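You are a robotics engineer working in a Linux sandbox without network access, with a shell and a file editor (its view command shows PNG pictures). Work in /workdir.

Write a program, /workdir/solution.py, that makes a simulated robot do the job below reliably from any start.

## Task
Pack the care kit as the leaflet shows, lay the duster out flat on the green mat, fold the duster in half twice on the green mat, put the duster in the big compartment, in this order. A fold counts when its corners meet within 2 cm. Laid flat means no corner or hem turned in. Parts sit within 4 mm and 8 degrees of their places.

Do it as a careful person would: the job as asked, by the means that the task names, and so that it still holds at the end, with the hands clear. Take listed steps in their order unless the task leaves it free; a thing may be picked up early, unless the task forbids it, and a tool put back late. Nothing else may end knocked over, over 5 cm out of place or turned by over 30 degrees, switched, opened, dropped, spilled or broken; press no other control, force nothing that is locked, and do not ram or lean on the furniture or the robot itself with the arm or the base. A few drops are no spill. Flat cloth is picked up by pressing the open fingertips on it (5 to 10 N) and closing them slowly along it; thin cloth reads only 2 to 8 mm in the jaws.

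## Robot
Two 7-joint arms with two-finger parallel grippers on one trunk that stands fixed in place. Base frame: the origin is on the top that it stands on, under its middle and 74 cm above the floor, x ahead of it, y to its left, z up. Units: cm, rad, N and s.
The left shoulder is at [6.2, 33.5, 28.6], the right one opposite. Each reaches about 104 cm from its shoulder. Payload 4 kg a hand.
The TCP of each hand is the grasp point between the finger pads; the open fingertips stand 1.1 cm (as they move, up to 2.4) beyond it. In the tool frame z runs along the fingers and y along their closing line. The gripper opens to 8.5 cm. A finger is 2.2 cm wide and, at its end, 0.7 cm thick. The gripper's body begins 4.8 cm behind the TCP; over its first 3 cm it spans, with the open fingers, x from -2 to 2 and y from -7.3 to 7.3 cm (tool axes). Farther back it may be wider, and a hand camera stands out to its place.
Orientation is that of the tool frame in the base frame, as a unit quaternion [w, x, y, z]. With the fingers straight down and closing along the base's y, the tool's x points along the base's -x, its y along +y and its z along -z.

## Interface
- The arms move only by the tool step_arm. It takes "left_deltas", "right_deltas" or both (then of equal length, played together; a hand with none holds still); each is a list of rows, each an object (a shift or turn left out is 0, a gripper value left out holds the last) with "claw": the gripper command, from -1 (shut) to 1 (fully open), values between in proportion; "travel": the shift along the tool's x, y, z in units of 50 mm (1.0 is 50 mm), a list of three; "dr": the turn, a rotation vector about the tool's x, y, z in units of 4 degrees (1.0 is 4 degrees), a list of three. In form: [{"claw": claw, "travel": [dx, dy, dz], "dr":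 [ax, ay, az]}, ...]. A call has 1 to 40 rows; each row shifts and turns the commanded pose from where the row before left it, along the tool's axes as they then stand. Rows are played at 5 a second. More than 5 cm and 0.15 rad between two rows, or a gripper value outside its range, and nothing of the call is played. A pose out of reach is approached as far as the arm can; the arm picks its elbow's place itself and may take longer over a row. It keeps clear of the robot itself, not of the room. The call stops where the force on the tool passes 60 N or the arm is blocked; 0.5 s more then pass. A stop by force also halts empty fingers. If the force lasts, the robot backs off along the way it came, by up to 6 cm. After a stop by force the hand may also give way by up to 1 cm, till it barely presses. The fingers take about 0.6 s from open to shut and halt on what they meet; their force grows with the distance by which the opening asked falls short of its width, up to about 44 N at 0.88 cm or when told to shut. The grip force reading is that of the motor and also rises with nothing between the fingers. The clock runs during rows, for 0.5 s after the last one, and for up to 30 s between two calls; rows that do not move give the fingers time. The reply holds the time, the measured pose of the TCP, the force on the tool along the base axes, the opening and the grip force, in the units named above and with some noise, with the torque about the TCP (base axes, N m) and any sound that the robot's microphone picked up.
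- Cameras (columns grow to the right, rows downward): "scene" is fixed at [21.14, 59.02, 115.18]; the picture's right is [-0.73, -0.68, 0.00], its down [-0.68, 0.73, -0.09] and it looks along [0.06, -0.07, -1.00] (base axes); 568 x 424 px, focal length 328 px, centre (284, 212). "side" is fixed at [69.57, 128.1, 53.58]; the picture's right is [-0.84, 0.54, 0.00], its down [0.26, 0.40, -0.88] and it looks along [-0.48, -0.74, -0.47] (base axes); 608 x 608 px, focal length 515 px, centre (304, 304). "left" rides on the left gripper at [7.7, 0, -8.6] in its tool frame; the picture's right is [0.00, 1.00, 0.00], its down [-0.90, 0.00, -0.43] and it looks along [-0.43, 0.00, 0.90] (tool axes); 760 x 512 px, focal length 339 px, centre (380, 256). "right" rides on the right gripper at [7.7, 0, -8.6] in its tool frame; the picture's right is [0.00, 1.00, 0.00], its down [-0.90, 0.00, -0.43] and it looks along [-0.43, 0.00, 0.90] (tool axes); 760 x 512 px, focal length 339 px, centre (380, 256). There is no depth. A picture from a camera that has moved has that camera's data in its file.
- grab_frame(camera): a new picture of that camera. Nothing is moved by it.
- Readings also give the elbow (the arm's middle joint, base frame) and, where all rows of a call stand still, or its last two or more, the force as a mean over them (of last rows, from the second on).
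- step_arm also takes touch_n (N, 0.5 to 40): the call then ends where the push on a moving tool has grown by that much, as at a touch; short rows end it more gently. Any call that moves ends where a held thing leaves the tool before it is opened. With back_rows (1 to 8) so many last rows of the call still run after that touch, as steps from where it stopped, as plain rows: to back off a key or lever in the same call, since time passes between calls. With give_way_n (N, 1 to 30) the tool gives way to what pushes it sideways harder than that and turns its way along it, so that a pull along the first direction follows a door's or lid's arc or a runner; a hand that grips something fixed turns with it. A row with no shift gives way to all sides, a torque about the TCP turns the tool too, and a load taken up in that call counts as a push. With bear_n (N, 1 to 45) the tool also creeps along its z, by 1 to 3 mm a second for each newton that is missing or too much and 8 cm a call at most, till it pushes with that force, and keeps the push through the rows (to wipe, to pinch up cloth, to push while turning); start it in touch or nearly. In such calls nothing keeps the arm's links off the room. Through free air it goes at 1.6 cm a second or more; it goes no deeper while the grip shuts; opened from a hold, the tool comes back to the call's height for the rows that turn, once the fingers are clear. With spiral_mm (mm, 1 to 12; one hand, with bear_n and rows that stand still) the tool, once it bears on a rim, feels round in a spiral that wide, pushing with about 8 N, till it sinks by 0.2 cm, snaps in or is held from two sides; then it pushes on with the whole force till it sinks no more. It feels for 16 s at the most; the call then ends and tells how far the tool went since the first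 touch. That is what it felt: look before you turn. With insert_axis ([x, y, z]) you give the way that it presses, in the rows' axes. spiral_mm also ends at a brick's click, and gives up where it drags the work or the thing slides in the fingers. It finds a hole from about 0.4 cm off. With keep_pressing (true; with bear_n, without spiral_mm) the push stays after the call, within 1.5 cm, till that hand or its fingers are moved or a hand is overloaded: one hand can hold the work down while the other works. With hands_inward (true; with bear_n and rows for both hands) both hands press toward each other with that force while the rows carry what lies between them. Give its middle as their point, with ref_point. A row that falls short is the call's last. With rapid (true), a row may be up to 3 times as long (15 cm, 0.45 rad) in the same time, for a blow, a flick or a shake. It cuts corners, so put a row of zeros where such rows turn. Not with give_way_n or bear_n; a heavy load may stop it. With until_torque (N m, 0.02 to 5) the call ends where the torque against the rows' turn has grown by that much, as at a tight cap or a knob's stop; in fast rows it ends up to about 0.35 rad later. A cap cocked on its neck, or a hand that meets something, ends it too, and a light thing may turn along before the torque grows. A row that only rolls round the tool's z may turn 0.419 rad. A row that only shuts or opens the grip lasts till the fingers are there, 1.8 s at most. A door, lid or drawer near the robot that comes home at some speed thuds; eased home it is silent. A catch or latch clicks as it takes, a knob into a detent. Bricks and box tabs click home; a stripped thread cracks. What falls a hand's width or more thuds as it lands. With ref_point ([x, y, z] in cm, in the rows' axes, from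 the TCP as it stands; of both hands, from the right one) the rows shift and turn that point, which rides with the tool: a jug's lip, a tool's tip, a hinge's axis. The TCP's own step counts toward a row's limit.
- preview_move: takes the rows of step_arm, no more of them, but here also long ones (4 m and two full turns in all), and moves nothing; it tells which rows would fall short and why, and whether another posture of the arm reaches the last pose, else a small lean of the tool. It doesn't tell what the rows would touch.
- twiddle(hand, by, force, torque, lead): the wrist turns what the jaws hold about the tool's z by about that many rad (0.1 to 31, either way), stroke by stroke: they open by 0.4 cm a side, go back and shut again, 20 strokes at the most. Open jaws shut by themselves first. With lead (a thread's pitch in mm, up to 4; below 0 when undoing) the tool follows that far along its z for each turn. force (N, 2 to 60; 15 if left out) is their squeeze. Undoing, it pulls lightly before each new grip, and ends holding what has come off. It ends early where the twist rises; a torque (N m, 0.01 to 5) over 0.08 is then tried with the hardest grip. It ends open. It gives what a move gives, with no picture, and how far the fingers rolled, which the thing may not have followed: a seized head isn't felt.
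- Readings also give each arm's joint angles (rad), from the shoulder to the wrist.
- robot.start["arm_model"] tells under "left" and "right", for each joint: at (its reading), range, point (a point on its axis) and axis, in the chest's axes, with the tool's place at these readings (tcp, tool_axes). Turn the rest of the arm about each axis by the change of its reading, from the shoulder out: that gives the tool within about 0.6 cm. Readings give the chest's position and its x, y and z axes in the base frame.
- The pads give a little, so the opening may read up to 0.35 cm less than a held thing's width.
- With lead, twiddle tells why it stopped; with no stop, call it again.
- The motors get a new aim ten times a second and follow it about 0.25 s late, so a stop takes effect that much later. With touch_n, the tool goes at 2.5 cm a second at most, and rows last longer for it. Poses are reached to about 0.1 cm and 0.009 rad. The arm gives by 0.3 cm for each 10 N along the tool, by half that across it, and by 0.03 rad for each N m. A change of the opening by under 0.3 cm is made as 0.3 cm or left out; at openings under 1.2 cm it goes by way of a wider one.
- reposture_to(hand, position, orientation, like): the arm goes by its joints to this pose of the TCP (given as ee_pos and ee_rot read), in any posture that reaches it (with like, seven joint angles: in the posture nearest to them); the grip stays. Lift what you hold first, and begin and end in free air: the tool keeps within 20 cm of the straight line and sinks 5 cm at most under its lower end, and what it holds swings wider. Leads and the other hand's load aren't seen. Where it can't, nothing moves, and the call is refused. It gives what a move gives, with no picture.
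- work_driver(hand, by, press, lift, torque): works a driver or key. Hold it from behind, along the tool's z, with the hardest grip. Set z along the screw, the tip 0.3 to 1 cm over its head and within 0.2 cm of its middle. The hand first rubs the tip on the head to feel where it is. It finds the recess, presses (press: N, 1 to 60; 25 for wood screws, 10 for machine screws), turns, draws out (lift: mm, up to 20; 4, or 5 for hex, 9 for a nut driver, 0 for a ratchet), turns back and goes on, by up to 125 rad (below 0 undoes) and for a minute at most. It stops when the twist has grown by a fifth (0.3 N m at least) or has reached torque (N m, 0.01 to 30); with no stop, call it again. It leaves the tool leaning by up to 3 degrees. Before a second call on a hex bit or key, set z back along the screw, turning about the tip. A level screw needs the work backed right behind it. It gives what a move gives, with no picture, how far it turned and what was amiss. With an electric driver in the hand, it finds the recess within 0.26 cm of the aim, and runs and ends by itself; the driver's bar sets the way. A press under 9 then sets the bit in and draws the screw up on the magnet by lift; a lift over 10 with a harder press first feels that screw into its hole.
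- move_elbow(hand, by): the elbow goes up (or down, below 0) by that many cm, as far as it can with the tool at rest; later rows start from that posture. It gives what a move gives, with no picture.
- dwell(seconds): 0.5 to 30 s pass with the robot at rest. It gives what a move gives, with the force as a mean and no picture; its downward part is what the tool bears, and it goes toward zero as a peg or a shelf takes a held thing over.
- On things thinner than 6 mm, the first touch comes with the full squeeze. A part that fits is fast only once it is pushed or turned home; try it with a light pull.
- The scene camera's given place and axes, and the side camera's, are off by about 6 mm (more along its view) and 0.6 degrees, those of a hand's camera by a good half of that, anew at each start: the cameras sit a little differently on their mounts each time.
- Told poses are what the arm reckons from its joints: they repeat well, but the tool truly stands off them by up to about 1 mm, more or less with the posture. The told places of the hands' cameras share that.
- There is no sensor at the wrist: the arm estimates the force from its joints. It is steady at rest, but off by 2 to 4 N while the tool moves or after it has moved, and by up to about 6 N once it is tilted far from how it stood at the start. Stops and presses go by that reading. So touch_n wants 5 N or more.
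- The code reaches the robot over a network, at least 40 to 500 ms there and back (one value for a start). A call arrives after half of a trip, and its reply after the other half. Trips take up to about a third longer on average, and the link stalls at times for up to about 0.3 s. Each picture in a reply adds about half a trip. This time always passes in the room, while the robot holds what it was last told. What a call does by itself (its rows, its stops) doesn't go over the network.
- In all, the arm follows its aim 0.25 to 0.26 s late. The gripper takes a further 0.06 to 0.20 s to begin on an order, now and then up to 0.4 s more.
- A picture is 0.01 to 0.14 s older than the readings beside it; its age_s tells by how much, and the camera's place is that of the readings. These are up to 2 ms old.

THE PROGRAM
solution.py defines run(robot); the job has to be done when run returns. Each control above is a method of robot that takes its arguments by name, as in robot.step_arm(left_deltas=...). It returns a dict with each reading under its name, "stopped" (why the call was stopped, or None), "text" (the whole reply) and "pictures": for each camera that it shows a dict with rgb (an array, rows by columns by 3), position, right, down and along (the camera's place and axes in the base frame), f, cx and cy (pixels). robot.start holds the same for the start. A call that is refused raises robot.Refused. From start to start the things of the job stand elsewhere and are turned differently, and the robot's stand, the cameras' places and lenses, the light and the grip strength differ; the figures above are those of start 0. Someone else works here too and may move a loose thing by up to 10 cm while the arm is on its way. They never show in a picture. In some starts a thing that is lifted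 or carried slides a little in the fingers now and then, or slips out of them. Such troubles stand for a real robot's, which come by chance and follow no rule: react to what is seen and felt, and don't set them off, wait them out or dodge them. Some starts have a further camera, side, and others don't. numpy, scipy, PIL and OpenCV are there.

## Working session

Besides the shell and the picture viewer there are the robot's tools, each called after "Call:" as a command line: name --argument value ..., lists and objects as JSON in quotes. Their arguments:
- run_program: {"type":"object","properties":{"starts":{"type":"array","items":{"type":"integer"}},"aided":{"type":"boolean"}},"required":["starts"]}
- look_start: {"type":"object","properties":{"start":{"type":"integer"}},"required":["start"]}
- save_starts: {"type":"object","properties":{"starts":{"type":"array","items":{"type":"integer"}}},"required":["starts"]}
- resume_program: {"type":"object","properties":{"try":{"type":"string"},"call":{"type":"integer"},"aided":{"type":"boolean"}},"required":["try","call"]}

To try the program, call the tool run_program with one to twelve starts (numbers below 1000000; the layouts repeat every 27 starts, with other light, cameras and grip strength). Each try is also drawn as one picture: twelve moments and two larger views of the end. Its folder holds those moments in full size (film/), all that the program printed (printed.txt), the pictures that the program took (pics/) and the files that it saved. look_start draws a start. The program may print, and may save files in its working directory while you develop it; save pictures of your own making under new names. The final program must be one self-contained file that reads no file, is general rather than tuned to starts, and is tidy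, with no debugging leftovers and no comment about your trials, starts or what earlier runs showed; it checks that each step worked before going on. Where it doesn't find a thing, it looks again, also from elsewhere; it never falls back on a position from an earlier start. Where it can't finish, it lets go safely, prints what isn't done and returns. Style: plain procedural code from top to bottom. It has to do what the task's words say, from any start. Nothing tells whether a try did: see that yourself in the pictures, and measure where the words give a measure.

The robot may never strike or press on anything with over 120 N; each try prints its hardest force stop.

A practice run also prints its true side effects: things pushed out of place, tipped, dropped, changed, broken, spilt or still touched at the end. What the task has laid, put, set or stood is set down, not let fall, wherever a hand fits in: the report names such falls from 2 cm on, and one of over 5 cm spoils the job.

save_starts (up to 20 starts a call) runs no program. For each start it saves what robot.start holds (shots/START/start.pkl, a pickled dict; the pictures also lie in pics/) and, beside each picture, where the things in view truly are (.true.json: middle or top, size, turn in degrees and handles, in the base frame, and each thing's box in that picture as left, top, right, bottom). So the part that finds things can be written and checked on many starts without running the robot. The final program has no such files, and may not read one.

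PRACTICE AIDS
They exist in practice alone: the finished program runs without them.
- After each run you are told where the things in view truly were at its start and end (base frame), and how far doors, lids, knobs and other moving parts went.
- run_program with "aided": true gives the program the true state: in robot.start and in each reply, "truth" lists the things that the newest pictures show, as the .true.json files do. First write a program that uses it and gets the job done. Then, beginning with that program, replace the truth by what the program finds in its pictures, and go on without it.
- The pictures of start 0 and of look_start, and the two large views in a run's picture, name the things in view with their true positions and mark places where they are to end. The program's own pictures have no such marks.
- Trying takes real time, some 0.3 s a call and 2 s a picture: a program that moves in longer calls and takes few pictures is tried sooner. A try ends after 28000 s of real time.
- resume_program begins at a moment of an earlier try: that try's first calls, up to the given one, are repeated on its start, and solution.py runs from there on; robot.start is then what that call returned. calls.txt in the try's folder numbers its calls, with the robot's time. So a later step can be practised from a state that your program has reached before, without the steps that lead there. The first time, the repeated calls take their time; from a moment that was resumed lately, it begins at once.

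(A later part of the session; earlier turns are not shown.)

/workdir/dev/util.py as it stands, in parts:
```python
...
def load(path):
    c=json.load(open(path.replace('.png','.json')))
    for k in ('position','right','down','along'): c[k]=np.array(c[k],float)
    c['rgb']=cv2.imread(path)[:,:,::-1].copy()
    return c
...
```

```bash
cd /workdir && awk '/ROUND 10 /{p=1} p{print} /ROUND 12 /{exit}' runs/065_start109/log.txt | cut -c1-420 | sed -n 8,50p; cat dev/t19.py
```

```text
[138 t394 r995] pinched {left: [0.24 7.60 0.26], right: [0.24 6.30 0.22]}
[139 t395 r1000] move {left: [[25.12 54.02 5.05 -4.69 0.00 0.00] [-0.07 -0.01 0.03 -0.00 0.00 0.01] [0.00 0.20 0.60] 0.24 [-0.85 0.47 -0.03 2.38 0.05 0.29 2.33] [18.09 47.71 66.08]], right: [[25.80 27.51 5.05 -1.55 0.00 0.00] [-0.02 -0.08 -0.42 -0.00 -0.00 -0.01] [-0.10 0.10 0.50] 0.24 [1.21 1.03 -0.11 1.03 0.10 1.09 0.28] [19.39 0.50 50.20]]} None
[139 t395 r1000] HOLD lifted {left: [0.24 [10.95 11.95]], right: [0.24 [12.96 13.21]]}
[140 t400 r1023] move {left: [[33.75 54.22 3.24 -4.71 -0.60 0.00] [0.09 0.07 -0.05 0.00 -0.00 0.00] [-1.30 0.10 1.90] 0.24 [-0.42 0.89 0.03 1.67 0.24 1.15 1.85] [35.72 46.91 54.98]], right: [[33.57 27.45 3.34 -1.57 -0.51 0.11] [-0.06 0.01 0.15 0.00 0.00 0.00] [0.10 -0.60 -0.80] 0.24 [0.86 1.36 -0.33 0.48 -0.16 1.52 0.63] [33.10 -2.21 37.69]]} None
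[141 t411 r1066] move {left: [[15.10 31.51 6.76 -3.14 -0.12 0.79] [0.50 1.87 1.41 0.00 -0.13 -0.25] [-0.50 -0.10 0.20] 0.20 [-0.10 1.21 -1.46 2.53 0.87 1.44 -2.24] [44.78 38.10 44.23]], right: [[41.36 32.19 7.26 0.00 0.00 0.43] [-0.02 1.11 1.29 0.00 0.00 -0.05] [-1.10 0.30 0.30] 0.24 [0.83 1.09 -0.47 0.92 0.27 0.86 2.01] [31.71 -5.99 48.20]]} None
[141 t411 r1066] SHORT {left: [[15.10 31.51 6.76 -3.14 -0.12 0.79] [15.60 33.38 8.17 -3.14 -0.26 0.53] [-0.10 1.21 -1.46 2.53 0.87 1.44 -2.24]], right: [[41.36 32.19 7.26 0.00 0.00 0.43] [41.34 33.30 8.55 0.00 0.00 0.38] [0.83 1.09 -0.47 0.92 0.27 0.86 2.01]]} None left hand out of reach, approached as far as the arm can: row 38 (row 38: the arm would meet the other arm; short by 0.5 cm and 0.087 rad)
[142 t414 r1078] move {left: [[16.15 35.08 3.70 -3.14 -0.50 -0.23] [-0.61 -1.76 4.16 0.00 0.26 0.80] [-0.90 -1.90 0.20] 0.20 [0.00 1.00 -1.21 2.53 0.87 1.22 -2.09] [41.20 34.01 51.68]], right: [[32.60 33.41 3.90 0.00 -0.13 0.33] [4.89 0.05 4.56 -0.00 0.03 0.01] [1.00 0.50 0.30] 0.24 [0.82 1.14 -0.59 0.86 0.32 0.99 1.97] [32.50 -5.69 46.51]]} None
[142 t414 r1078] SHORT {left: [[16.15 35.08 3.70 -3.14 -0.50 -0.23] [15.54 33.32 7.86 -3.14 -0.24 0.57] [0.00 1.00 -1.21 2.53 0.87 1.22 -2.09]], right: [[32.60 33.41 3.90 0.00 -0.13 0.33] [37.49 33.46 8.46 0.00 -0.10 0.33] [0.82 1.14 -0.59 0.86 0.32 0.99 1.97]]} None left hand out of reach, approached as far as the arm can: row 5 (row 5: the arm would meet the other arm; short by 0.2 cm and 0.105 rad)
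[144 t418 r1085] move {left: [[16.45 31.18 17.11 -3.14 -0.24 0.57] [-0.09 0.09 0.03 0.00 0.00 -0.00] [-0.50 -2.20 -0.80] 2.99 [-0.17 0.79 -1.51 2.36 0.55 1.47 -1.85] [34.79 39.12 58.70]], right: [[38.01 32.21 18.22 0.00 -0.15 0.31] [-0.05 -0.02 -0.03 -0.00 -0.00 0.01] [0.90 0.20 -1.10] 3.04 [0.81 1.07 -0.63 0.68 0.28 1.26 2.00] [31.68 -6.79 49.20]]} None
[145 t422 r1089] move {right: [[32.14 -17.91 21.99 -1.57 -0.06 -0.04] [-0.06 0.05 -0.27 -0.00 -0.01 0.01] [-0.50 -0.30 0.60] 3.04 [0.26 0.17 -0.29 2.00 0.05 1.05 0.99] [12.69 -31.80 70.10]]} None
[146 t427 r1094] move {left: [[32.28 51.74 34.97 -1.57 -0.12 -0.10] [-0.04 0.14 0.05 0.00 0.00 -0.00] [-1.10 0.80 0.30] 8.51 [-1.57 0.65 -1.68 1.55 0.53 1.76 -1.66] [4.68 57.90 62.52]]} None
[147 t432 r1099] elbow left [[-1.57 0.65 -1.68 1.55 0.53 1.76 -1.66] 426.80 [-0.64 0.14 0.00 1.57 -0.02 1.58 -0.93]] [-0.64 0.15 -0.00 1.57 -0.01 1.58 -0.93] [0.27 -0.48 0.04] 
[149 t437 r1105] move {left: [[36.05 12.48 35.00 -3.14 -0.02 0.01] [0.01 0.06 0.02 0.00 0.01 0.00] [-0.80 1.20 -0.20] 8.51 [0.12 0.18 -0.58 1.55 0.10 1.46 -0.71] [13.20 32.79 70.00]]} None
[150 t437 r1107] SEEN 1 0 open 0.50 top 2.40 dist [1.86 29.63 29.31 28.50 28.21 0.67] z [1.20 0.30 -0.50 -0.30] mid [9.88 0.12] [[12.60 44.00 1.20] [13.70 42.50 0.30] [42.20 42.60 -0.50] [41.90 43.20 -0.30]]
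[150 t437 r1107] shape? [29.80 29.80] 0.47 1.00 [-0.31 -15.56 -0.15 -15.62] [0.41 0.13 0.93 0.46]
[150 t437 r1107] shape? [29.80 14.90] 0.94 1.00 [-0.31 -0.66 -0.15 -0.72] [0.41 0.13 0.93 0.46]
[150 t437 r1107] ROUND 11 fold2
[150 t437 r1107] rim 29.11 43.06
[151 t444 r1113] move {left: [[41.71 44.42 13.22 -0.25 -0.26 -1.02] [0.10 -0.06 0.12 -0.01 0.00 0.01] [-2.90 1.70 3.20] 8.51 [-0.64 0.98 0.16 1.41 -0.59 1.74 -1.87] [33.90 54.30 51.80]]} None
[152 t449 r1116] move {right: [[41.71 27.76 13.22 -2.89 -0.26 1.02] [0.08 0.06 0.01 -0.00 0.00 0.00] [-0.70 0.60 -0.90] 8.51 [0.35 1.08 -0.63 1.46 -1.02 0.51 0.55] [40.90 -21.12 48.92]]} None
[153 t452 r1119] elbow right [[0.35 1.08 -0.63 1.46 -1.02 0.51 0.55] 448.80 [0.69 0.96 -0.00 1.48 -1.52 0.90 0.73]] [0.67 0.96 -0.03 1.48 -1.50 0.88 0.73] [-0.78 0.90 0.03] 
[154 t456 r1123] move {left: [[41.71 40.12 -0.78 -0.25 -0.26 -1.02] [0.22 -0.05 0.14 -0.00 0.00 0.00] [-2.70 2.70 2.90] 8.51 [-0.58 1.23 0.14 1.45 -0.66 1.49 -1.76] [38.80 55.29 42.71]], right: [[41.71 32.06 -0.78 -2.89 -0.26 1.02] [-0.01 -0.11 0.06 -0.00 0.00 0.00] [-1.10 0.90 -1.80] 8.51 [0.70 1.28 -0.08 1.29 -1.62 0.82 0.90] [37.09 -7.39 40.91]]} None
[155 t459 r1130] move {left: [[42.51 43.25 1.38 -0.25 -0.26 -1.02] [0.21 -0.38 0.17 -0.01 0.00 -0.00] [-1.80 -2.70 2.00] 0.29 [-0.62 1.21 0.14 1.37 -0.63 1.58 -1.80] [37.81 56.30 43.38]], right: [[42.51 28.92 1.38 -2.89 -0.26 1.02] [-0.03 0.18 0.26 -0.00 0.01 0.00] [1.10 7.60 0.20] 0.20 [0.65 1.21 -0.07 1.37 -1.60 0.85 0.92] [37.52 -9.49 43.49]]} None
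[155 t459 r1130] HOLD corners {left: [0.29 [1.72 2.30]], right: [0.20 [11.35 11.86]]}
[156 t469 r1166] move {left: [[12.88 44.38 3.17 -2.92 0.00 -1.05] [0.15 -0.26 0.05 -0.00 0.00 -0.01] [-0.70 -2.60 3.60] 0.24 [-1.71 1.12 -0.44 2.01 0.15 1.13 0.91] [0.19 70.30 47.10]], right: [[12.51 29.93 3.05 -0.22 -0.21 1.09] [0.38 0.06 0.40 -0.03 0.03 0.02] [-2.00 6.60 -1.70] 0.20 [1.04 1.12 -0.29 2.05 0.43 -1.02 1.42] [25.62 -0.59 46.88]]} None
[156 t469 r1166] DUSTER held [[13.40 43.90 0.30] [13.60 43.20 0.30] [13.00 43.50 2.90] [13.90 44.20 3.00]] 0.25 top 3.20
[158 t473 r1177] move {left: [[12.88 47.85 11.16 -2.92 0.00 -1.05] [0.18 0.03 0.02 -0.00 0.00 0.00] [-2.50 1.40 1.20] 2.16 [-1.74 0.93 -0.49 1.93 0.08 1.37 0.93] [-0.20 66.11 53.88]], right: [[13.18 26.42 10.84 -0.22 -0.21 1.09] [0.38 -0.33 0.23 -0.04 0.02 0.02] [-1.40 1.40 -0.20] 2.20 [0.97 0.90 -0.32 2.21 0.46 -0.95 1.37] [25.11 -6.20 54.91]]} None
[159 t477 r1181] move {right: [[32.14 -17.91 21.99 -1.57 -0.06 -0.04] [-0.81 -0.96 -0.50 -0.03 -0.01 0.01] [0.30 1.20 0.60] 2.20 [-0.53 0.41 -1.33 2.02 0.41 1.12 0.54] [19.71 -42.09 67.29]]} None
[159 t477 r1181] SHORT {right: [[32.14 -17.91 21.99 -1.57 -0.06 -0.04] [31.33 -18.87 21.49 -1.60 -0.07 -0.02] [-0.53 0.41 -1.33 2.02 0.41 1.12 0.54]]} None 
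[160 t482 r1184] move {left: [[32.28 51.74 34.97 -1.57 -0.12 -0.10] [-0.07 0.04 0.04 0.00 0.01 -0.00] [-0.30 1.30 0.50] 8.51 [-0.95 0.16 -0.37 1.57 0.03 1.57 -0.99] [9.21 38.50 70.17]]} None
[161 t486 r1189] elbow right [[-0.52 0.41 -1.33 2.02 0.41 1.12 0.54] 481.70 [0.50 0.13 -0.00 2.05 -0.01 1.03 1.05]] [0.46 0.13 -0.04 2.05 -0.01 1.04 1.05] [-0.38 0.62 0.01] 
[163 t491 r1194] move {left: [[36.05 12.48 35.00 -3.14 -0.02 0.01] [0.06 0.11 0.03 0.00 0.00 -0.00] [-0.30 0.60 1.60] 8.51 [-0.16 0.25 -0.96 1.54 0.20 1.48 -0.82] [15.68 35.41 69.51]]} None
[164 t495 r1197] elbow left [[-0.16 0.25 -0.96 1.54 0.20 1.48 -0.82] 491.30 [0.60 0.14 0.00 1.56 0.00 1.46 -0.60]] [0.55 0.14 -0.04 1.57 0.01 1.46 -0.59] [-0.46 -0.66 0.04] 
[165 t495 r1198] SEEN 2 0 open 0.26 top 2.10 dist [0.92 0.40 0.63 1.08 1.36 0.28] z [0.30 0.30 1.00 0.80] mid [-4.52 0.97] [[13.40 44.10 0.30] [13.60 43.20 0.30] [13.00 44.10 1.00] [12.80 44.30 0.80]]
[165 t495 r1198] shape? [29.80 29.80] 0.24 1.00 [-14.90 -14.90 -15.07 -15.58] [0.32 0.47 0.43 0.27]
[165 t495 r1198] shape? [14.90 14.90] 0.97 1.00 [0.00 -0.00 -0.17 -0.68] [0.32 0.47 0.43 0.27]
[165 t495 r1198] ROUND 12 put
import sys; sys.path.insert(0,'/workdir/dev')
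from mock import *
os.makedirs('/tmp/m',exist_ok=True); os.chdir('/tmp/m'); os.system('rm -f *')
G.begin(G.Counted(Mock())); S=G.S; S['v']=dict(g1=4.5,back=2)
mv=G.move
def move(paths,*a,**k):
    if len(paths)==2:
        P={h:np.array(p) for h,p in paths.items()}
        st=[max(G.strain(h,P[h][i][None],P[G.other(h)][i])[0] for h in P) for i in range(len(P['left']))]
        ln={h:np.linalg.norm(P[h][:,4:],axis=1).max().round(2) for h in P}
        print('  n',len(st),'strain',np.max(st).round(1),'maxlean',ln,'end',{h:P[h][-1].round(2).tolist() for h in P})
    return mv(paths,*a,**k)
G.move=move
def R(x0,x1,y0,y1): return poly_ring([[x0,y0],[x1,y0],[x1,y1],[x0,y1]])
for mat in ((22.7,43),(17.7,43),(17.7,48),(22.7,38)):
    print("MAT",mat); S.update(mat=np.array(mat),edge=mat[0]+22.6,case=G.flat_place(np.add(mat,(1,29.5)),0,0)); mx,my=mat; y=min(my-2.5,44.5)
    G.park('right'); G.first_fold(G.box_of(R(11.4,41.2,y-15,y+15))); G.park('right'); G.fly(G.pose((36,13),35,-np.pi)); print(' fold2')
    G.second_fold(R(S['edge']+2.7-29.8,S['edge']+2,my-16.4,my-1.5))
```

```bash
cd /workdir && grep -ln move_elbow dev/*.py; grep -n -A3 move_elbow dev/motion_old.py | head -20; grep -h "elbow" runs/0[2-4]*/log.txt | grep -v "\] elbow" | head -3; for s in 108 115 121 128; do awk '/ fold1/{p=1} p{print} /DUSTER laid/{if(p)exit}' runs/065_start$s/log.txt | tail -3 | head -2 | cut -c1-420; done
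```

```text
[195 t506 r1637] move {left: [[38.78 54.16 3.24 -4.71 -0.60 0.00] [-0.02 -0.08 -0.04 0.00 -0.00 0.00] [-0.70 -0.80 1.00] 0.24 [-0.39 0.96 0.01 1.49 0.23 1.27 1.84] [37.51 46.70 52.80]], right: [[38.48 27.41 3.37 -1.57 -0.46 0.20] [-0.08 0.08 0.09 -0.00 0.00 0.00] [-1.80 0.80 -0.10] 0.24 [0.78 1.38 -0.51 0.47 0.02 1.46 0.65] [35.90 -4.60 37.01]]} None
[196 t516 r1677] move {left: [[20.05 27.78 3.24 -3.14 0.00 0.60] [-0.02 -0.02 -0.08 0.00 -0.00 0.00] [-0.40 2.10 1.50] 0.24 [1.22 0.74 0.28 2.46 0.30 0.49 -1.27] [16.30 6.59 59.70]], right: [[46.35 27.78 3.24 0.00 0.00 0.60] [-0.06 0.08 -0.08 0.00 -0.00 -0.01] [-0.90 1.50 -0.10] 0.24 [0.50 1.16 -0.70 1.26 0.45 0.43 2.09] [40.21 -15.31 45.60]]} None
[213 t500 r1034] move {left: [[38.54 49.09 3.24 -4.71 -0.60 0.00] [0.04 0.02 -0.06 0.00 -0.00 -0.00] [0.70 -1.10 0.20] 0.24 [-0.32 0.93 -0.00 1.56 0.19 1.23 1.77] [37.90 44.00 53.80]], right: [[38.38 22.46 3.34 -1.57 -0.52 0.08] [0.00 0.03 -0.02 -0.00 0.00 0.00] [0.30 -1.80 -1.40] 0.24 [0.79 1.35 -0.24 0.48 -0.20 1.59 0.71] [35.30 -4.22 37.78]]} None
[214 t509 r1066] move {left: [[19.36 22.63 3.24 -3.14 0.00 0.60] [-0.06 0.06 0.11 -0.00 0.00 -0.01] [0.40 -0.10 -1.50] 0.24 [1.29 0.72 0.23 2.34 0.20 0.63 -1.26] [14.30 6.38 60.09]], right: [[45.82 22.63 3.24 0.00 0.00 0.60] [-0.06 -0.00 0.06 0.00 -0.00 -0.00] [1.70 0.00 -1.70] 0.24 [0.44 1.07 -0.61 1.45 0.19 0.32 2.32] [39.61 -18.12 49.11]]} None
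[308 t745 r2182] move {left: [[38.94 54.21 3.24 -4.71 -0.60 0.00] [-0.11 0.12 -0.05 0.00 0.00 0.00] [0.50 -0.70 0.60] 0.25 [-0.38 0.96 0.04 1.49 0.20 1.26 1.86] [37.80 46.19 52.79]], right: [[38.66 27.35 3.35 -1.57 -0.47 0.21] [-0.03 0.08 -0.04 0.01 -0.00 -0.00] [-2.60 0.10 -0.40] 0.25 [0.79 1.38 -0.41 0.46 -0.09 1.47 0.69] [35.60 -4.30 36.99]]} None
[309 t754 r2213] move {left: [[20.16 27.79 3.24 -3.14 0.00 0.60] [-0.02 0.04 0.09 0.00 -0.00 -0.01] [0.10 0.30 1.10] 0.25 [1.26 0.73 0.35 2.47 0.23 0.48 -1.17] [15.10 6.10 59.71]], right: [[46.56 27.79 3.24 0.00 0.00 0.60] [-0.05 0.03 0.01 0.00 -0.00 0.00] [-1.20 0.90 -2.40] 0.25 [0.52 1.15 -0.64 1.26 0.31 0.41 2.20] [39.50 -14.81 46.30]]} None
[141 t374 r1079] move {left: [[38.85 54.46 3.24 -4.71 -0.60 0.00] [0.05 0.04 -0.01 0.00 -0.00 -0.00] [-1.70 -0.80 -0.70] 0.23 [-0.39 0.96 0.02 1.48 0.22 1.27 1.86] [37.72 46.70 52.69]], right: [[38.53 27.37 3.38 -1.57 -0.44 0.18] [0.00 0.00 -0.00 0.00 -0.00 -0.01] [-1.90 -0.60 -1.50] 0.23 [0.81 1.36 -0.32 0.46 -0.15 1.48 0.69] [34.60 -3.51 37.58]]} None
[142 t383 r1112] move {left: [[19.86 27.89 3.24 -3.14 0.00 0.60] [0.11 0.03 0.19 0.00 0.00 -0.01] [1.50 2.00 1.80] 0.23 [1.18 0.72 0.23 2.47 0.37 0.50 -1.33] [17.00 7.51 60.20]], right: [[46.54 27.89 3.24 0.00 0.00 0.60] [0.08 -0.09 0.06 -0.00 -0.00 -0.01] [-1.70 -0.40 -1.90] 0.23 [0.53 1.13 -0.60 1.25 0.22 0.43 2.26] [39.00 -14.20 46.80]]} None
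```

```bash
cd /workdir && for d in runs/063_* runs/065_*; do echo "== $d"; grep -E "SHORT|ROUND|GRIP STOP" $d/log.txt | grep -v "changed by as much" | grep -B1 -E "SHORT|GRIP" | grep -v "^--" | sed -E 's/ r[0-9]+\]/]/' | cut -c1-420; done
```

```text
== runs/063_start72
== runs/063_start81
[332 t704] ROUND 16 left
[337 t721] SHORT {left: [[39.92 46.21 5.05 -1.45 0.00 0.00] [39.91 45.83 4.99 -1.46 -0.00 -0.00] [-0.31 0.56 0.07 2.12 -0.09 0.46 -1.23]]} stopped in row 3 (left hand): the held thing left the tool; the commanded pose is now the measured one stopped in row 3 (left hand): the held thing left the tool; the commanded pose is now the measured one
== runs/063_start82
[351 t830] ROUND 17 none
[355 t840] SHORT {right: [[24.46 9.03 3.85 -3.34 0.00 0.00] [19.82 35.22 34.04 -3.34 -0.00 0.25] [1.42 0.84 0.32 0.49 -0.32 1.58 -1.48]]} None right hand out of reach, approached as far as the arm can: row 13 (row 13: the arm would meet the other arm; short by 3.3 cm and 0.105 rad)
[359 t845] ROUND 18 left
[360 t853] SHORT {left: [[7.97 29.55 15.84 -4.39 0.16 0.77] [16.00 37.82 20.96 -3.65 -0.43 -0.23] [-1.62 0.47 -1.50 2.25 0.27 1.33 0.40]]} None left hand out of reach, approached as far as the arm can: row 19 (row 19: the arm would meet the other arm; short by 0.3 cm and 0.07 rad)
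[362 t855] SHORT {left: [[3.64 25.80 7.82 -4.89 0.12 0.66] [15.98 37.81 20.95 -3.65 -0.43 -0.23] [-1.62 0.47 -1.51 2.25 0.26 1.33 0.40]]} None left hand out of reach, approached as far as the arm can: row 1 (row 1: the arm would meet the other arm; short by 1.5 cm and 0.122 rad)
[366 t863] ROUND 19 left
[367 t873] SHORT {left: [[10.89 32.88 17.77 -4.86 0.34 0.39] [16.38 40.03 22.20 -3.98 0.42 -0.61] [-0.99 0.15 0.73 2.39 -0.39 1.37 2.81]]} None left hand out of reach, approached as far as the arm can: row 25 (row 25: the arm would meet the robot's body; short by 0.9 cm and 0.105 rad)
[368 t874] SHORT {left: [[2.63 26.47 7.70 -5.98 0.72 0.22] [15.43 39.17 21.68 -4.11 0.44 -0.56] [-1.03 0.09 0.74 2.44 -0.36 1.32 2.98]]} None left hand out of reach, approached as far as the arm can: row 2 (row 2: the arm would meet the robot's body; short by 1.1 cm and 0.122 rad)
[372 t883] ROUND 20 left
[373 t890] SHORT {left: [[10.69 33.01 17.71 -5.00 0.24 0.12] [15.22 38.89 21.23 -4.28 0.23 -0.72] [-0.91 0.23 0.67 2.36 -0.33 1.37 2.95]]} None left hand out of reach, approached as far as the arm can: row 28 (row 28: the arm would meet the robot's body; short by 0.8 cm and 0.105 rad)
[374 t891] SHORT {left: [[2.20 26.33 7.61 -6.13 0.74 0.11] [14.75 38.41 20.88 -4.35 0.25 -0.69] [-0.93 0.19 0.67 2.39 -0.32 1.33 3.03]]} None left hand out of reach, approached as far as the arm can: row 1 (row 1: the arm would meet the robot's body; short by 0.5 cm and 0.052 rad)
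[378 t900] ROUND 21 left
[379 t908] SHORT {left: [[12.33 33.16 17.63 -4.61 0.30 0.68] [15.62 39.03 20.57 -4.12 0.25 -0.73] [-0.94 0.26 0.65 2.36 -0.35 1.35 2.83]]} None left hand out of reach, approached as far as the arm can: row 28 (row 28: the arm would meet the robot's body; short by 1.1 cm and 0.105 rad)
[380 t909] SHORT {left: [[4.44 26.93 7.50 -5.68 0.62 0.42] [15.27 38.62 20.35 -4.17 0.26 -0.69] [-0.95 0.23 0.65 2.40 -0.34 1.32 2.88]]} None left hand out of reach, approached as far as the arm can: row 1 (row 1: the arm would meet the robot's body; short by 0.7 cm and 0.07 rad)
== runs/063_start83
== runs/063_start88
== runs/063_start89
[315 t650] ROUND 14 left
[320 t662] SHORT {left: [[40.42 43.13 5.05 -1.38 0.00 0.00] [40.36 42.97 4.65 -1.38 -0.00 -0.00] [-0.26 0.56 0.04 2.14 -0.05 0.44 -1.42]]} stopped in row 3 (left hand): the held thing left the tool; the commanded pose is now the measured one stopped in row 3 (left hand): the held thing left the tool; the commanded pose is now the measured one
== runs/065_start108
[116 t301] ROUND 10 right
[119 t311] SHORT {right: [[33.27 28.90 7.76 -0.67 -0.12 0.09] [33.22 28.64 12.60 -0.67 -0.12 0.17] [1.10 0.96 0.09 0.94 -0.28 1.17 1.51]]} None right hand out of reach, approached as far as the arm can: row 3 (row 3: the arm would meet the other arm; short by 0.2 cm and 0.07 rad)
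[123 t318] ROUND 11 right
[125 t325] SHORT {right: [[33.28 28.46 7.67 -0.82 -0.10 0.11] [33.36 28.29 12.73 -0.83 -0.11 0.17] [1.10 0.95 0.09 0.94 -0.28 1.18 1.36]]} None right hand out of reach, approached as far as the arm can: row 3 (row 3: the arm would meet the other arm; short by 0.1 cm and 0.052 rad)
[219 t582] ROUND 18 put
[230 t607] SHORT {left: [[30.25 79.26 4.36 0.00 -0.00 -0.50] [34.11 35.57 2.58 -1.57 -0.79 -0.00] [-0.04 0.99 0.02 1.65 0.02 1.30 -1.53]]} stopped in row 2 (left hand): the force on the tool passed its limit at 60 N (the readings are from after the stop); the commanded pose is now the measured one stops so far: 1, the hardest at 60 N | stopped in row 2 (left hand): the force on the tool passed its limit at 60 N (the 
[276 t713] ROUND 22 left
[280 t722] SHORT {left: [[28.23 30.62 2.71 -2.69 -0.13 -0.07] [28.19 30.99 2.99 -2.68 -0.14 -0.05] [-0.24 0.57 -0.32 2.44 0.37 0.31 -0.87]]} stopped in row 6 (left hand): the held thing left the tool; the commanded pose is now the measured one stops so far: 1, the hardest at 60 N | stopped in row 6 (left hand): the held thing left the tool; the commanded pose is now the measured one
== runs/065_start109
[132 t366] ROUND 10 fold1
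[141 t411] SHORT {left: [[15.10 31.51 6.76 -3.14 -0.12 0.79] [15.60 33.38 8.17 -3.14 -0.26 0.53] [-0.10 1.21 -1.46 2.53 0.87 1.44 -2.24]], right: [[41.36 32.19 7.26 0.00 0.00 0.43] [41.34 33.30 8.55 0.00 0.00 0.38] [0.83 1.09 -0.47 0.92 0.27 0.86 2.01]]} None left hand out of reach, approached as far as the arm can: row 38 (row 38: the arm would meet the other arm; short by 0.5 cm and 0.087 rad)
[142 t414] SHORT {left: [[16.15 35.08 3.70 -3.14 -0.50 -0.23] [15.54 33.32 7.86 -3.14 -0.24 0.57] [0.00 1.00 -1.21 2.53 0.87 1.22 -2.09]], right: [[32.60 33.41 3.90 0.00 -0.13 0.33] [37.49 33.46 8.46 0.00 -0.10 0.33] [0.82 1.14 -0.59 0.86 0.32 0.99 1.97]]} None left hand out of reach, approached as far as the arm can: row 5 (row 5: the arm would meet the other arm; short by 0.2 cm and 0.105 rad)
[150 t437] ROUND 11 fold2
[159 t477] SHORT {right: [[32.14 -17.91 21.99 -1.57 -0.06 -0.04] [31.33 -18.87 21.49 -1.60 -0.07 -0.02] [-0.53 0.41 -1.33 2.02 0.41 1.12 0.54]]} None 
[238 t698] ROUND 17 none
[242 t707] SHORT {right: [[29.00 8.96 3.85 -1.67 0.00 0.00] [18.29 28.20 30.22 -1.67 -0.02 -0.01] [1.33 0.87 -0.13 0.55 0.08 1.75 0.07]]} None right hand out of reach, approached as far as the arm can: row 10 (row 10: the arm would meet the other arm; short by 0.3 cm and 0.0 rad)
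== runs/065_start110
== runs/065_start115
[88 t217] ROUND 6 smooth
[126 t281] SHORT {right: [[12.22 35.78 11.88 -1.57 -0.93 0.17] [12.35 35.92 2.39 -1.58 -0.83 0.13] [1.12 1.46 -0.15 0.45 -0.65 1.50 0.55]]} None right hand out of reach, approached as far as the arm can: row 1 (row 1: the arm would meet the robot's body; short by 2.3 cm and 0.122 rad)
[127 t282] SHORT {right: [[32.11 -17.88 21.99 -1.57 -0.05 -0.05] [12.36 35.94 2.44 -1.58 -0.83 0.13] [1.12 1.46 -0.15 0.45 -0.65 1.50 0.55]]} None right hand out of reach, approached as far as the arm can: row 1 (row 1: the arm would meet the robot's body; short by 3.5 cm and 0.087 rad)
[131 t289] ROUND 7 left
[132 t291] SHORT {left: [[7.48 48.28 12.88 -2.36 -0.32 -0.32] [34.62 15.05 33.47 -3.10 -0.19 -0.05] [0.10 0.20 -0.42 1.58 -0.05 1.51 -0.56]]} stopped in row 4 (left hand): the arm was blocked (arm near the other arm); the commanded pose is now the measured one left hand out of reach, approached as far as the arm can: row 4 (row 4: the arm would meet the other arm; short by 2.6 cm and 0.087 rad) | stops so far: 1 | st
[133 t292] SHORT {left: [[7.48 48.28 7.88 -2.36 -0.32 -0.32] [33.84 15.97 32.91 -3.08 -0.18 -0.05] [0.08 0.17 -0.41 1.63 -0.07 1.49 -0.55]]} None left hand out of reach, approached as far as the arm can: row 1 (row 1: the arm would meet the other arm; short by 2.6 cm and 0.035 rad) | stops so far: 1
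[135 t295] SHORT {left: [[34.57 16.18 42.84 -3.08 -0.18 -0.05] [34.60 16.21 37.75 -3.08 -0.19 -0.05] [0.08 0.17 -0.40 1.48 -0.07 1.65 -0.55]], right: [[15.26 35.41 11.14 -1.58 -0.81 0.16] [15.33 35.34 7.14 -1.58 -0.79 0.15] [1.14 1.35 0.12 0.51 -0.88 1.57 0.60]]} None left hand out of reach, approached as far as the arm can: row 3 (row 3: the arm would meet the other arm; short by 1.1 cm and 0.0 rad) | stops so far: 
[136 t299] SHORT {right: [[32.11 -17.88 21.99 -1.57 -0.05 -0.05] [17.14 30.40 13.10 -1.58 -1.05 0.27] [1.26 1.36 0.92 0.82 -1.78 2.00 0.89]]} None right hand out of reach, approached as far as the arm can: row 5 (row 5: the arm would meet the other arm; short by 0.4 cm and 0.07 rad) | stops so far: 1
[137 t301] SHORT {left: [[32.27 51.74 34.97 -1.57 -0.12 -0.10] [34.45 18.35 37.52 -2.99 -0.20 -0.07] [0.04 0.15 -0.37 1.51 -0.09 1.65 -0.55]]} None left hand out of reach, approached as far as the arm can: row 3 (row 3: the arm would meet the other arm; short by 2.3 cm and 0.122 rad) | stops so far: 1
[140 t302] SHORT {left: [[36.30 12.72 34.97 -3.14 -0.13 -0.09] [35.53 14.41 35.88 -3.09 -0.10 0.01] [0.17 0.18 -0.43 1.52 0.03 1.55 -0.65]]} None left hand out of reach, approached as far as the arm can: row 4 (row 4: the arm would meet the other arm; short by 2.2 cm and 0.122 rad) | stops so far: 1
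[142 t302] ROUND 8 left
[143 t304] SHORT {left: [[27.41 54.77 12.63 -1.62 0.00 0.00] [35.57 15.05 36.25 -3.07 -0.09 0.02] [0.17 0.17 -0.43 1.51 0.04 1.56 -0.67]]} None left hand out of reach, approached as far as the arm can: row 2 (row 2: the arm would meet the other arm; short by 3.4 cm and 0.122 rad) | the right forearm leant on something, up to 15 N | stops so far: 1
[145 t306] SHORT {left: [[27.41 54.77 7.63 -1.62 0.00 0.00] [33.29 26.18 29.42 -2.64 -0.05 -0.03] [-0.05 0.01 -0.24 1.90 -0.04 1.28 -0.68]]} stopped in row 5 (left hand): the force on the tool passed its limit at 60 N (the readings are from after the stop) (hand on the other arm); the commanded pose is now the measured one the right forearm leant on something, up to 30 N | stops so far: 2, the hardest at 60 N | stopp
[164 t352] ROUND 10 slid
[169 t371] SHORT {left: [[47.00 53.15 1.38 -0.25 -0.26 -1.02] [46.86 53.11 1.22 -0.25 -0.26 -1.01] [-0.69 1.40 0.23 0.84 -0.66 1.91 -1.93]], right: [[47.00 23.43 1.38 -2.89 -0.26 1.02] [47.03 23.51 1.56 -2.90 -0.26 1.03] [0.54 1.22 -0.05 1.36 -1.50 0.94 0.91]]} stopped in row 12 (left hand): the held thing left the tool; the commanded pose is now the measured one left_mean force: [-0.08, 0.54, 0.36] | right_mean forc
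== runs/065_start121
[108 t264] ROUND 9 right
[109 t273] SHORT {right: [[24.25 28.91 12.62 -0.50 -0.03 0.03] [26.06 27.54 15.11 -0.83 0.01 -0.01] [0.89 1.25 -1.42 0.87 1.23 1.68 0.56]]} None right hand out of reach, approached as far as the arm can: row 19 (row 19: the arm would meet the other arm; short by 0.7 cm and 0.07 rad)
[111 t274] SHORT {right: [[24.18 28.97 7.63 -0.50 0.00 0.00] [26.09 27.56 15.17 -0.83 0.01 -0.01] [0.89 1.25 -1.42 0.87 1.23 1.68 0.56]]} None right hand out of reach, approached as far as the arm can: row 1 (row 1: the arm would meet the other arm; short by 1.1 cm and 0.105 rad)
[113 t276] SHORT {right: [[26.13 27.61 25.17 -0.83 -0.03 -0.01] [26.09 27.55 15.16 -0.83 0.01 -0.01] [0.89 1.25 -1.42 0.88 1.23 1.68 0.56]]} None right hand out of reach, approached as far as the arm can: row 1 (row 1: the arm would meet the other arm; short by 2.0 cm and 0.0 rad)
== runs/065_start128
[187 t491] ROUND 14 right
[194 t511] SHORT {left: [[36.80 49.18 34.32 -3.36 -0.17 -0.03] [36.79 42.35 34.40 -3.35 -0.17 -0.03] [-0.05 0.15 0.27 1.59 -0.01 1.57 0.53]], right: [[36.40 11.12 34.35 -1.10 0.00 0.00] [36.39 18.20 34.33 -1.10 0.00 0.00] [0.95 0.77 -0.28 0.62 0.20 1.77 0.93]]} stopped in row 5 (right hand): the held thing left the tool; the commanded pose is now the measured one stopped in row 5 (right hand): the held thing left the
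```

```bash
cd /workdir && grep -hE "VARIANT|shape\?|SEEN|\] in |DUSTER (put|rel)|HOLD" runs/06[0-8]_start69/log.txt | cut -c1-260 | tail -50; grep -h "case " runs/068_start69/log.txt; python3 - <<'E'
import pickle,glob
d=pickle.load(open(sorted(glob.glob('/workdir/runs/068_start69/k*.pkl'))[-1],'rb')); print(d['case'][:2,3],d['mat'])
E
```

```text
[0 t296 r1] VARIANT {depth: 0.60, gap: 3.60, mode: drag}
[9 t313 r23] SEEN 2 0 open 0.25 top 2.50 dist [1.14 0.81 0.76 0.36 0.72 0.41] z [0.90 0.30 0.40 0.60] mid [-4.37 -0.72] [[17.60 42.20 0.90] [18.70 42.50 0.30] [18.40 42.30 0.40] [18.30 41.90 0.60]]
[14 t325 r57] HOLD lifted {left: [0.17 [12.68 14.09]], right: [2.23 [64.15 64.72]]}
[15 t333 r91] DUSTER put [[23.40 68.40 1.30] [23.30 65.40 0.70] [23.40 65.10 0.80] [24.10 65.20 1.00]] 0.25 top 4.50
[17 t335 r100] DUSTER released [[23.50 68.20 1.20] [23.30 65.40 0.70] [23.40 65.10 0.80] [24.10 65.10 1.00]] 0.26 top 3.50
[21 t340 r106] SEEN 2 1 open 0.26 top 3.50 dist [2.81 3.10 3.16 0.32 0.85 0.70] z [1.20 0.70 0.80 1.00] mid [0.95 23.00] [[23.50 68.20 1.20] [23.30 65.40 0.70] [23.40 65.10 0.80] [24.10 65.10 1.00]]
[21 t340 r106] shape? [14.90 14.90] 0.90 0.98 [-0.69 -0.20 -0.85 -0.55] [1.12 0.21 0.47 0.58]
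[21 t340 r106] in True
[0 t296 r1] VARIANT {depth: 0.30, gap: 3.20, lean: 0.80}
[5 t304 r11] SEEN 2 0 open 0.25 top 2.50 dist [1.14 0.81 0.76 0.36 0.72 0.41] z [0.90 0.30 0.40 0.60] mid [-4.37 -0.72] [[17.60 42.20 0.90] [18.70 42.50 0.30] [18.40 42.30 0.40] [18.30 41.90 0.60]]
[13 t319 r38] HOLD shut {left: [0.72 [14.73 14.85]], right: [2.23 [64.18 64.72]]}
[15 t327 r82] DUSTER put [[22.20 67.20 1.40] [22.40 66.70 0.70] [22.60 66.50 0.80] [23.10 66.50 1.00]] 0.25 top 3.50
[15 t327 r82] HOLD put {left: [0.67 [14.51 14.68]], right: [2.23 [86.97 87.06]]}
[17 t329 r93] DUSTER released [[22.50 67.70 1.40] [22.70 67.20 0.70] [22.90 67.10 0.80] [23.40 67.10 1.00]] 0.26 top 2.60
[21 t337 r102] SEEN 2 1 open 0.26 top 2.60 dist [0.54 0.72 1.08 0.22 0.71 0.50] z [1.40 0.70 0.80 1.00] mid [0.25 24.33] [[22.50 67.70 1.40] [22.70 67.20 0.70] [22.90 67.10 0.80] [23.40 67.10 1.00]]
[21 t337 r102] shape? [14.90 14.90] 1.01 1.00 [0.26 -0.17 -0.14 0.53] [0.39 0.24 0.28 0.28]
[21 t337 r102] in True
[0 t296 r1] VARIANT {depth: 1.00, gap: 3.60, lean: 0.80}
[5 t305 r11] SEEN 2 0 open 0.25 top 2.50 dist [1.14 0.81 0.76 0.36 0.72 0.41] z [0.90 0.30 0.40 0.60] mid [-4.37 -0.72] [[17.60 42.20 0.90] [18.70 42.50 0.30] [18.40 42.30 0.40] [18.30 41.90 0.60]]
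[13 t319 r33] HOLD shut {left: [1.08 [14.27 14.34]], right: [2.23 [64.20 64.69]]}
[15 t327 r65] DUSTER put [[22.80 67.20 1.40] [22.70 66.20 0.70] [22.80 66.20 0.90] [23.50 66.70 1.00]] 0.26 top 3.30
[15 t327 r65] HOLD put {left: [0.79 [14.15 14.28]], right: [2.23 [86.73 86.78]]}
[17 t330 r72] DUSTER released [[23.10 67.70 1.40] [23.10 66.80 0.70] [23.20 66.70 0.80] [23.80 67.30 1.00]] 0.27 top 2.60
[21 t337 r81] SEEN 2 1 open 0.27 top 2.60 dist [0.90 1.00 0.81 0.14 0.86 0.85] z [1.40 0.70 0.80 1.00] mid [0.68 24.18] [[23.10 67.70 1.40] [23.10 66.80 0.70] [23.20 66.70 0.80] [23.80 67.30 1.00]]
[21 t337 r81] shape? [14.90 14.90] 1.00 1.00 [0.12 -0.44 -0.08 0.48] [0.35 0.28 0.46 0.35]
[21 t337 r81] in True
[0 t296 r654] VARIANT {turn: -1.57, n: 8}
[5 t305 r666] SEEN 2 0 open 0.25 top 2.50 dist [1.14 0.81 0.76 0.36 0.72 0.41] z [0.90 0.30 0.40 0.60] mid [-4.37 -0.72] [[17.60 42.20 0.90] [18.70 42.50 0.30] [18.40 42.30 0.40] [18.30 41.90 0.60]]
[14 t327 r688] SEEN 2 0 open 0.25 top 2.50 dist [1.14 0.81 0.76 0.36 0.72 0.41] z [0.90 0.30 0.40 0.60] mid [-4.37 -0.72] [[17.60 42.20 0.90] [18.70 42.50 0.30] [18.40 42.30 0.40] [18.30 41.90 0.60]]
[0 t296 r1] VARIANT {turn: -1.57, n: 8}
[5 t305 r12] SEEN 2 0 open 0.25 top 2.50 dist [1.14 0.81 0.76 0.36 0.72 0.41] z [0.90 0.30 0.40 0.60] mid [-4.37 -0.72] [[17.60 42.20 0.90] [18.70 42.50 0.30] [18.40 42.30 0.40] [18.30 41.90 0.60]]
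[17 t330 r69] SEEN 2 0 open 0.36 top 2.90 dist [17.95 15.80 12.20 2.64 5.89 3.60] z [0.30 0.30 0.30 0.30] mid [7.61 4.28] [[41.70 47.50 0.30] [23.80 46.10 0.30] [25.90 47.70 0.30] [29.50 47.60 0.30]]
[0 t296 r1] VARIANT {lean: 0.50, d: 2.20, gap: 4.40}
[5 t307 r19] HOLD scooped {left: [0.89 [13.86 13.88]], right: [2.23 [64.42 64.67]]}
[7 t314 r51] DUSTER put [[22.40 64.20 1.40] [22.50 63.10 0.70] [22.60 63.10 1.00] [23.30 63.20 1.10]] 0.26 top 3.10
[7 t314 r51] HOLD put {left: [0.84 [14.36 14.81]], right: [2.23 [83.82 83.82]]}
[9 t317 r59] DUSTER released [[22.40 64.20 1.40] [22.50 63.10 0.70] [22.60 63.10 0.90] [23.30 63.20 1.10]] 0.26 top 2.60
[13 t324 r69] SEEN 2 1 open 0.26 top 2.60 dist [1.10 1.12 1.35 0.10 0.81 0.71] z [1.40 0.70 0.90 1.10] mid [0.08 20.45] [[22.40 64.20 1.40] [22.50 63.10 0.70] [22.60 63.10 0.90] [23.30 63.20 1.10]]
[13 t324 r69] shape? [14.90 14.90] 0.99 1.00 [0.35 -0.42 -0.07 -0.25] [0.58 0.18 0.14 0.27]
[13 t324 r69] in True
[13 t324 r69] case 0.97 [-0.06 -0.03]
[23.60037955 72.38285253] [22.62 42.95]
```

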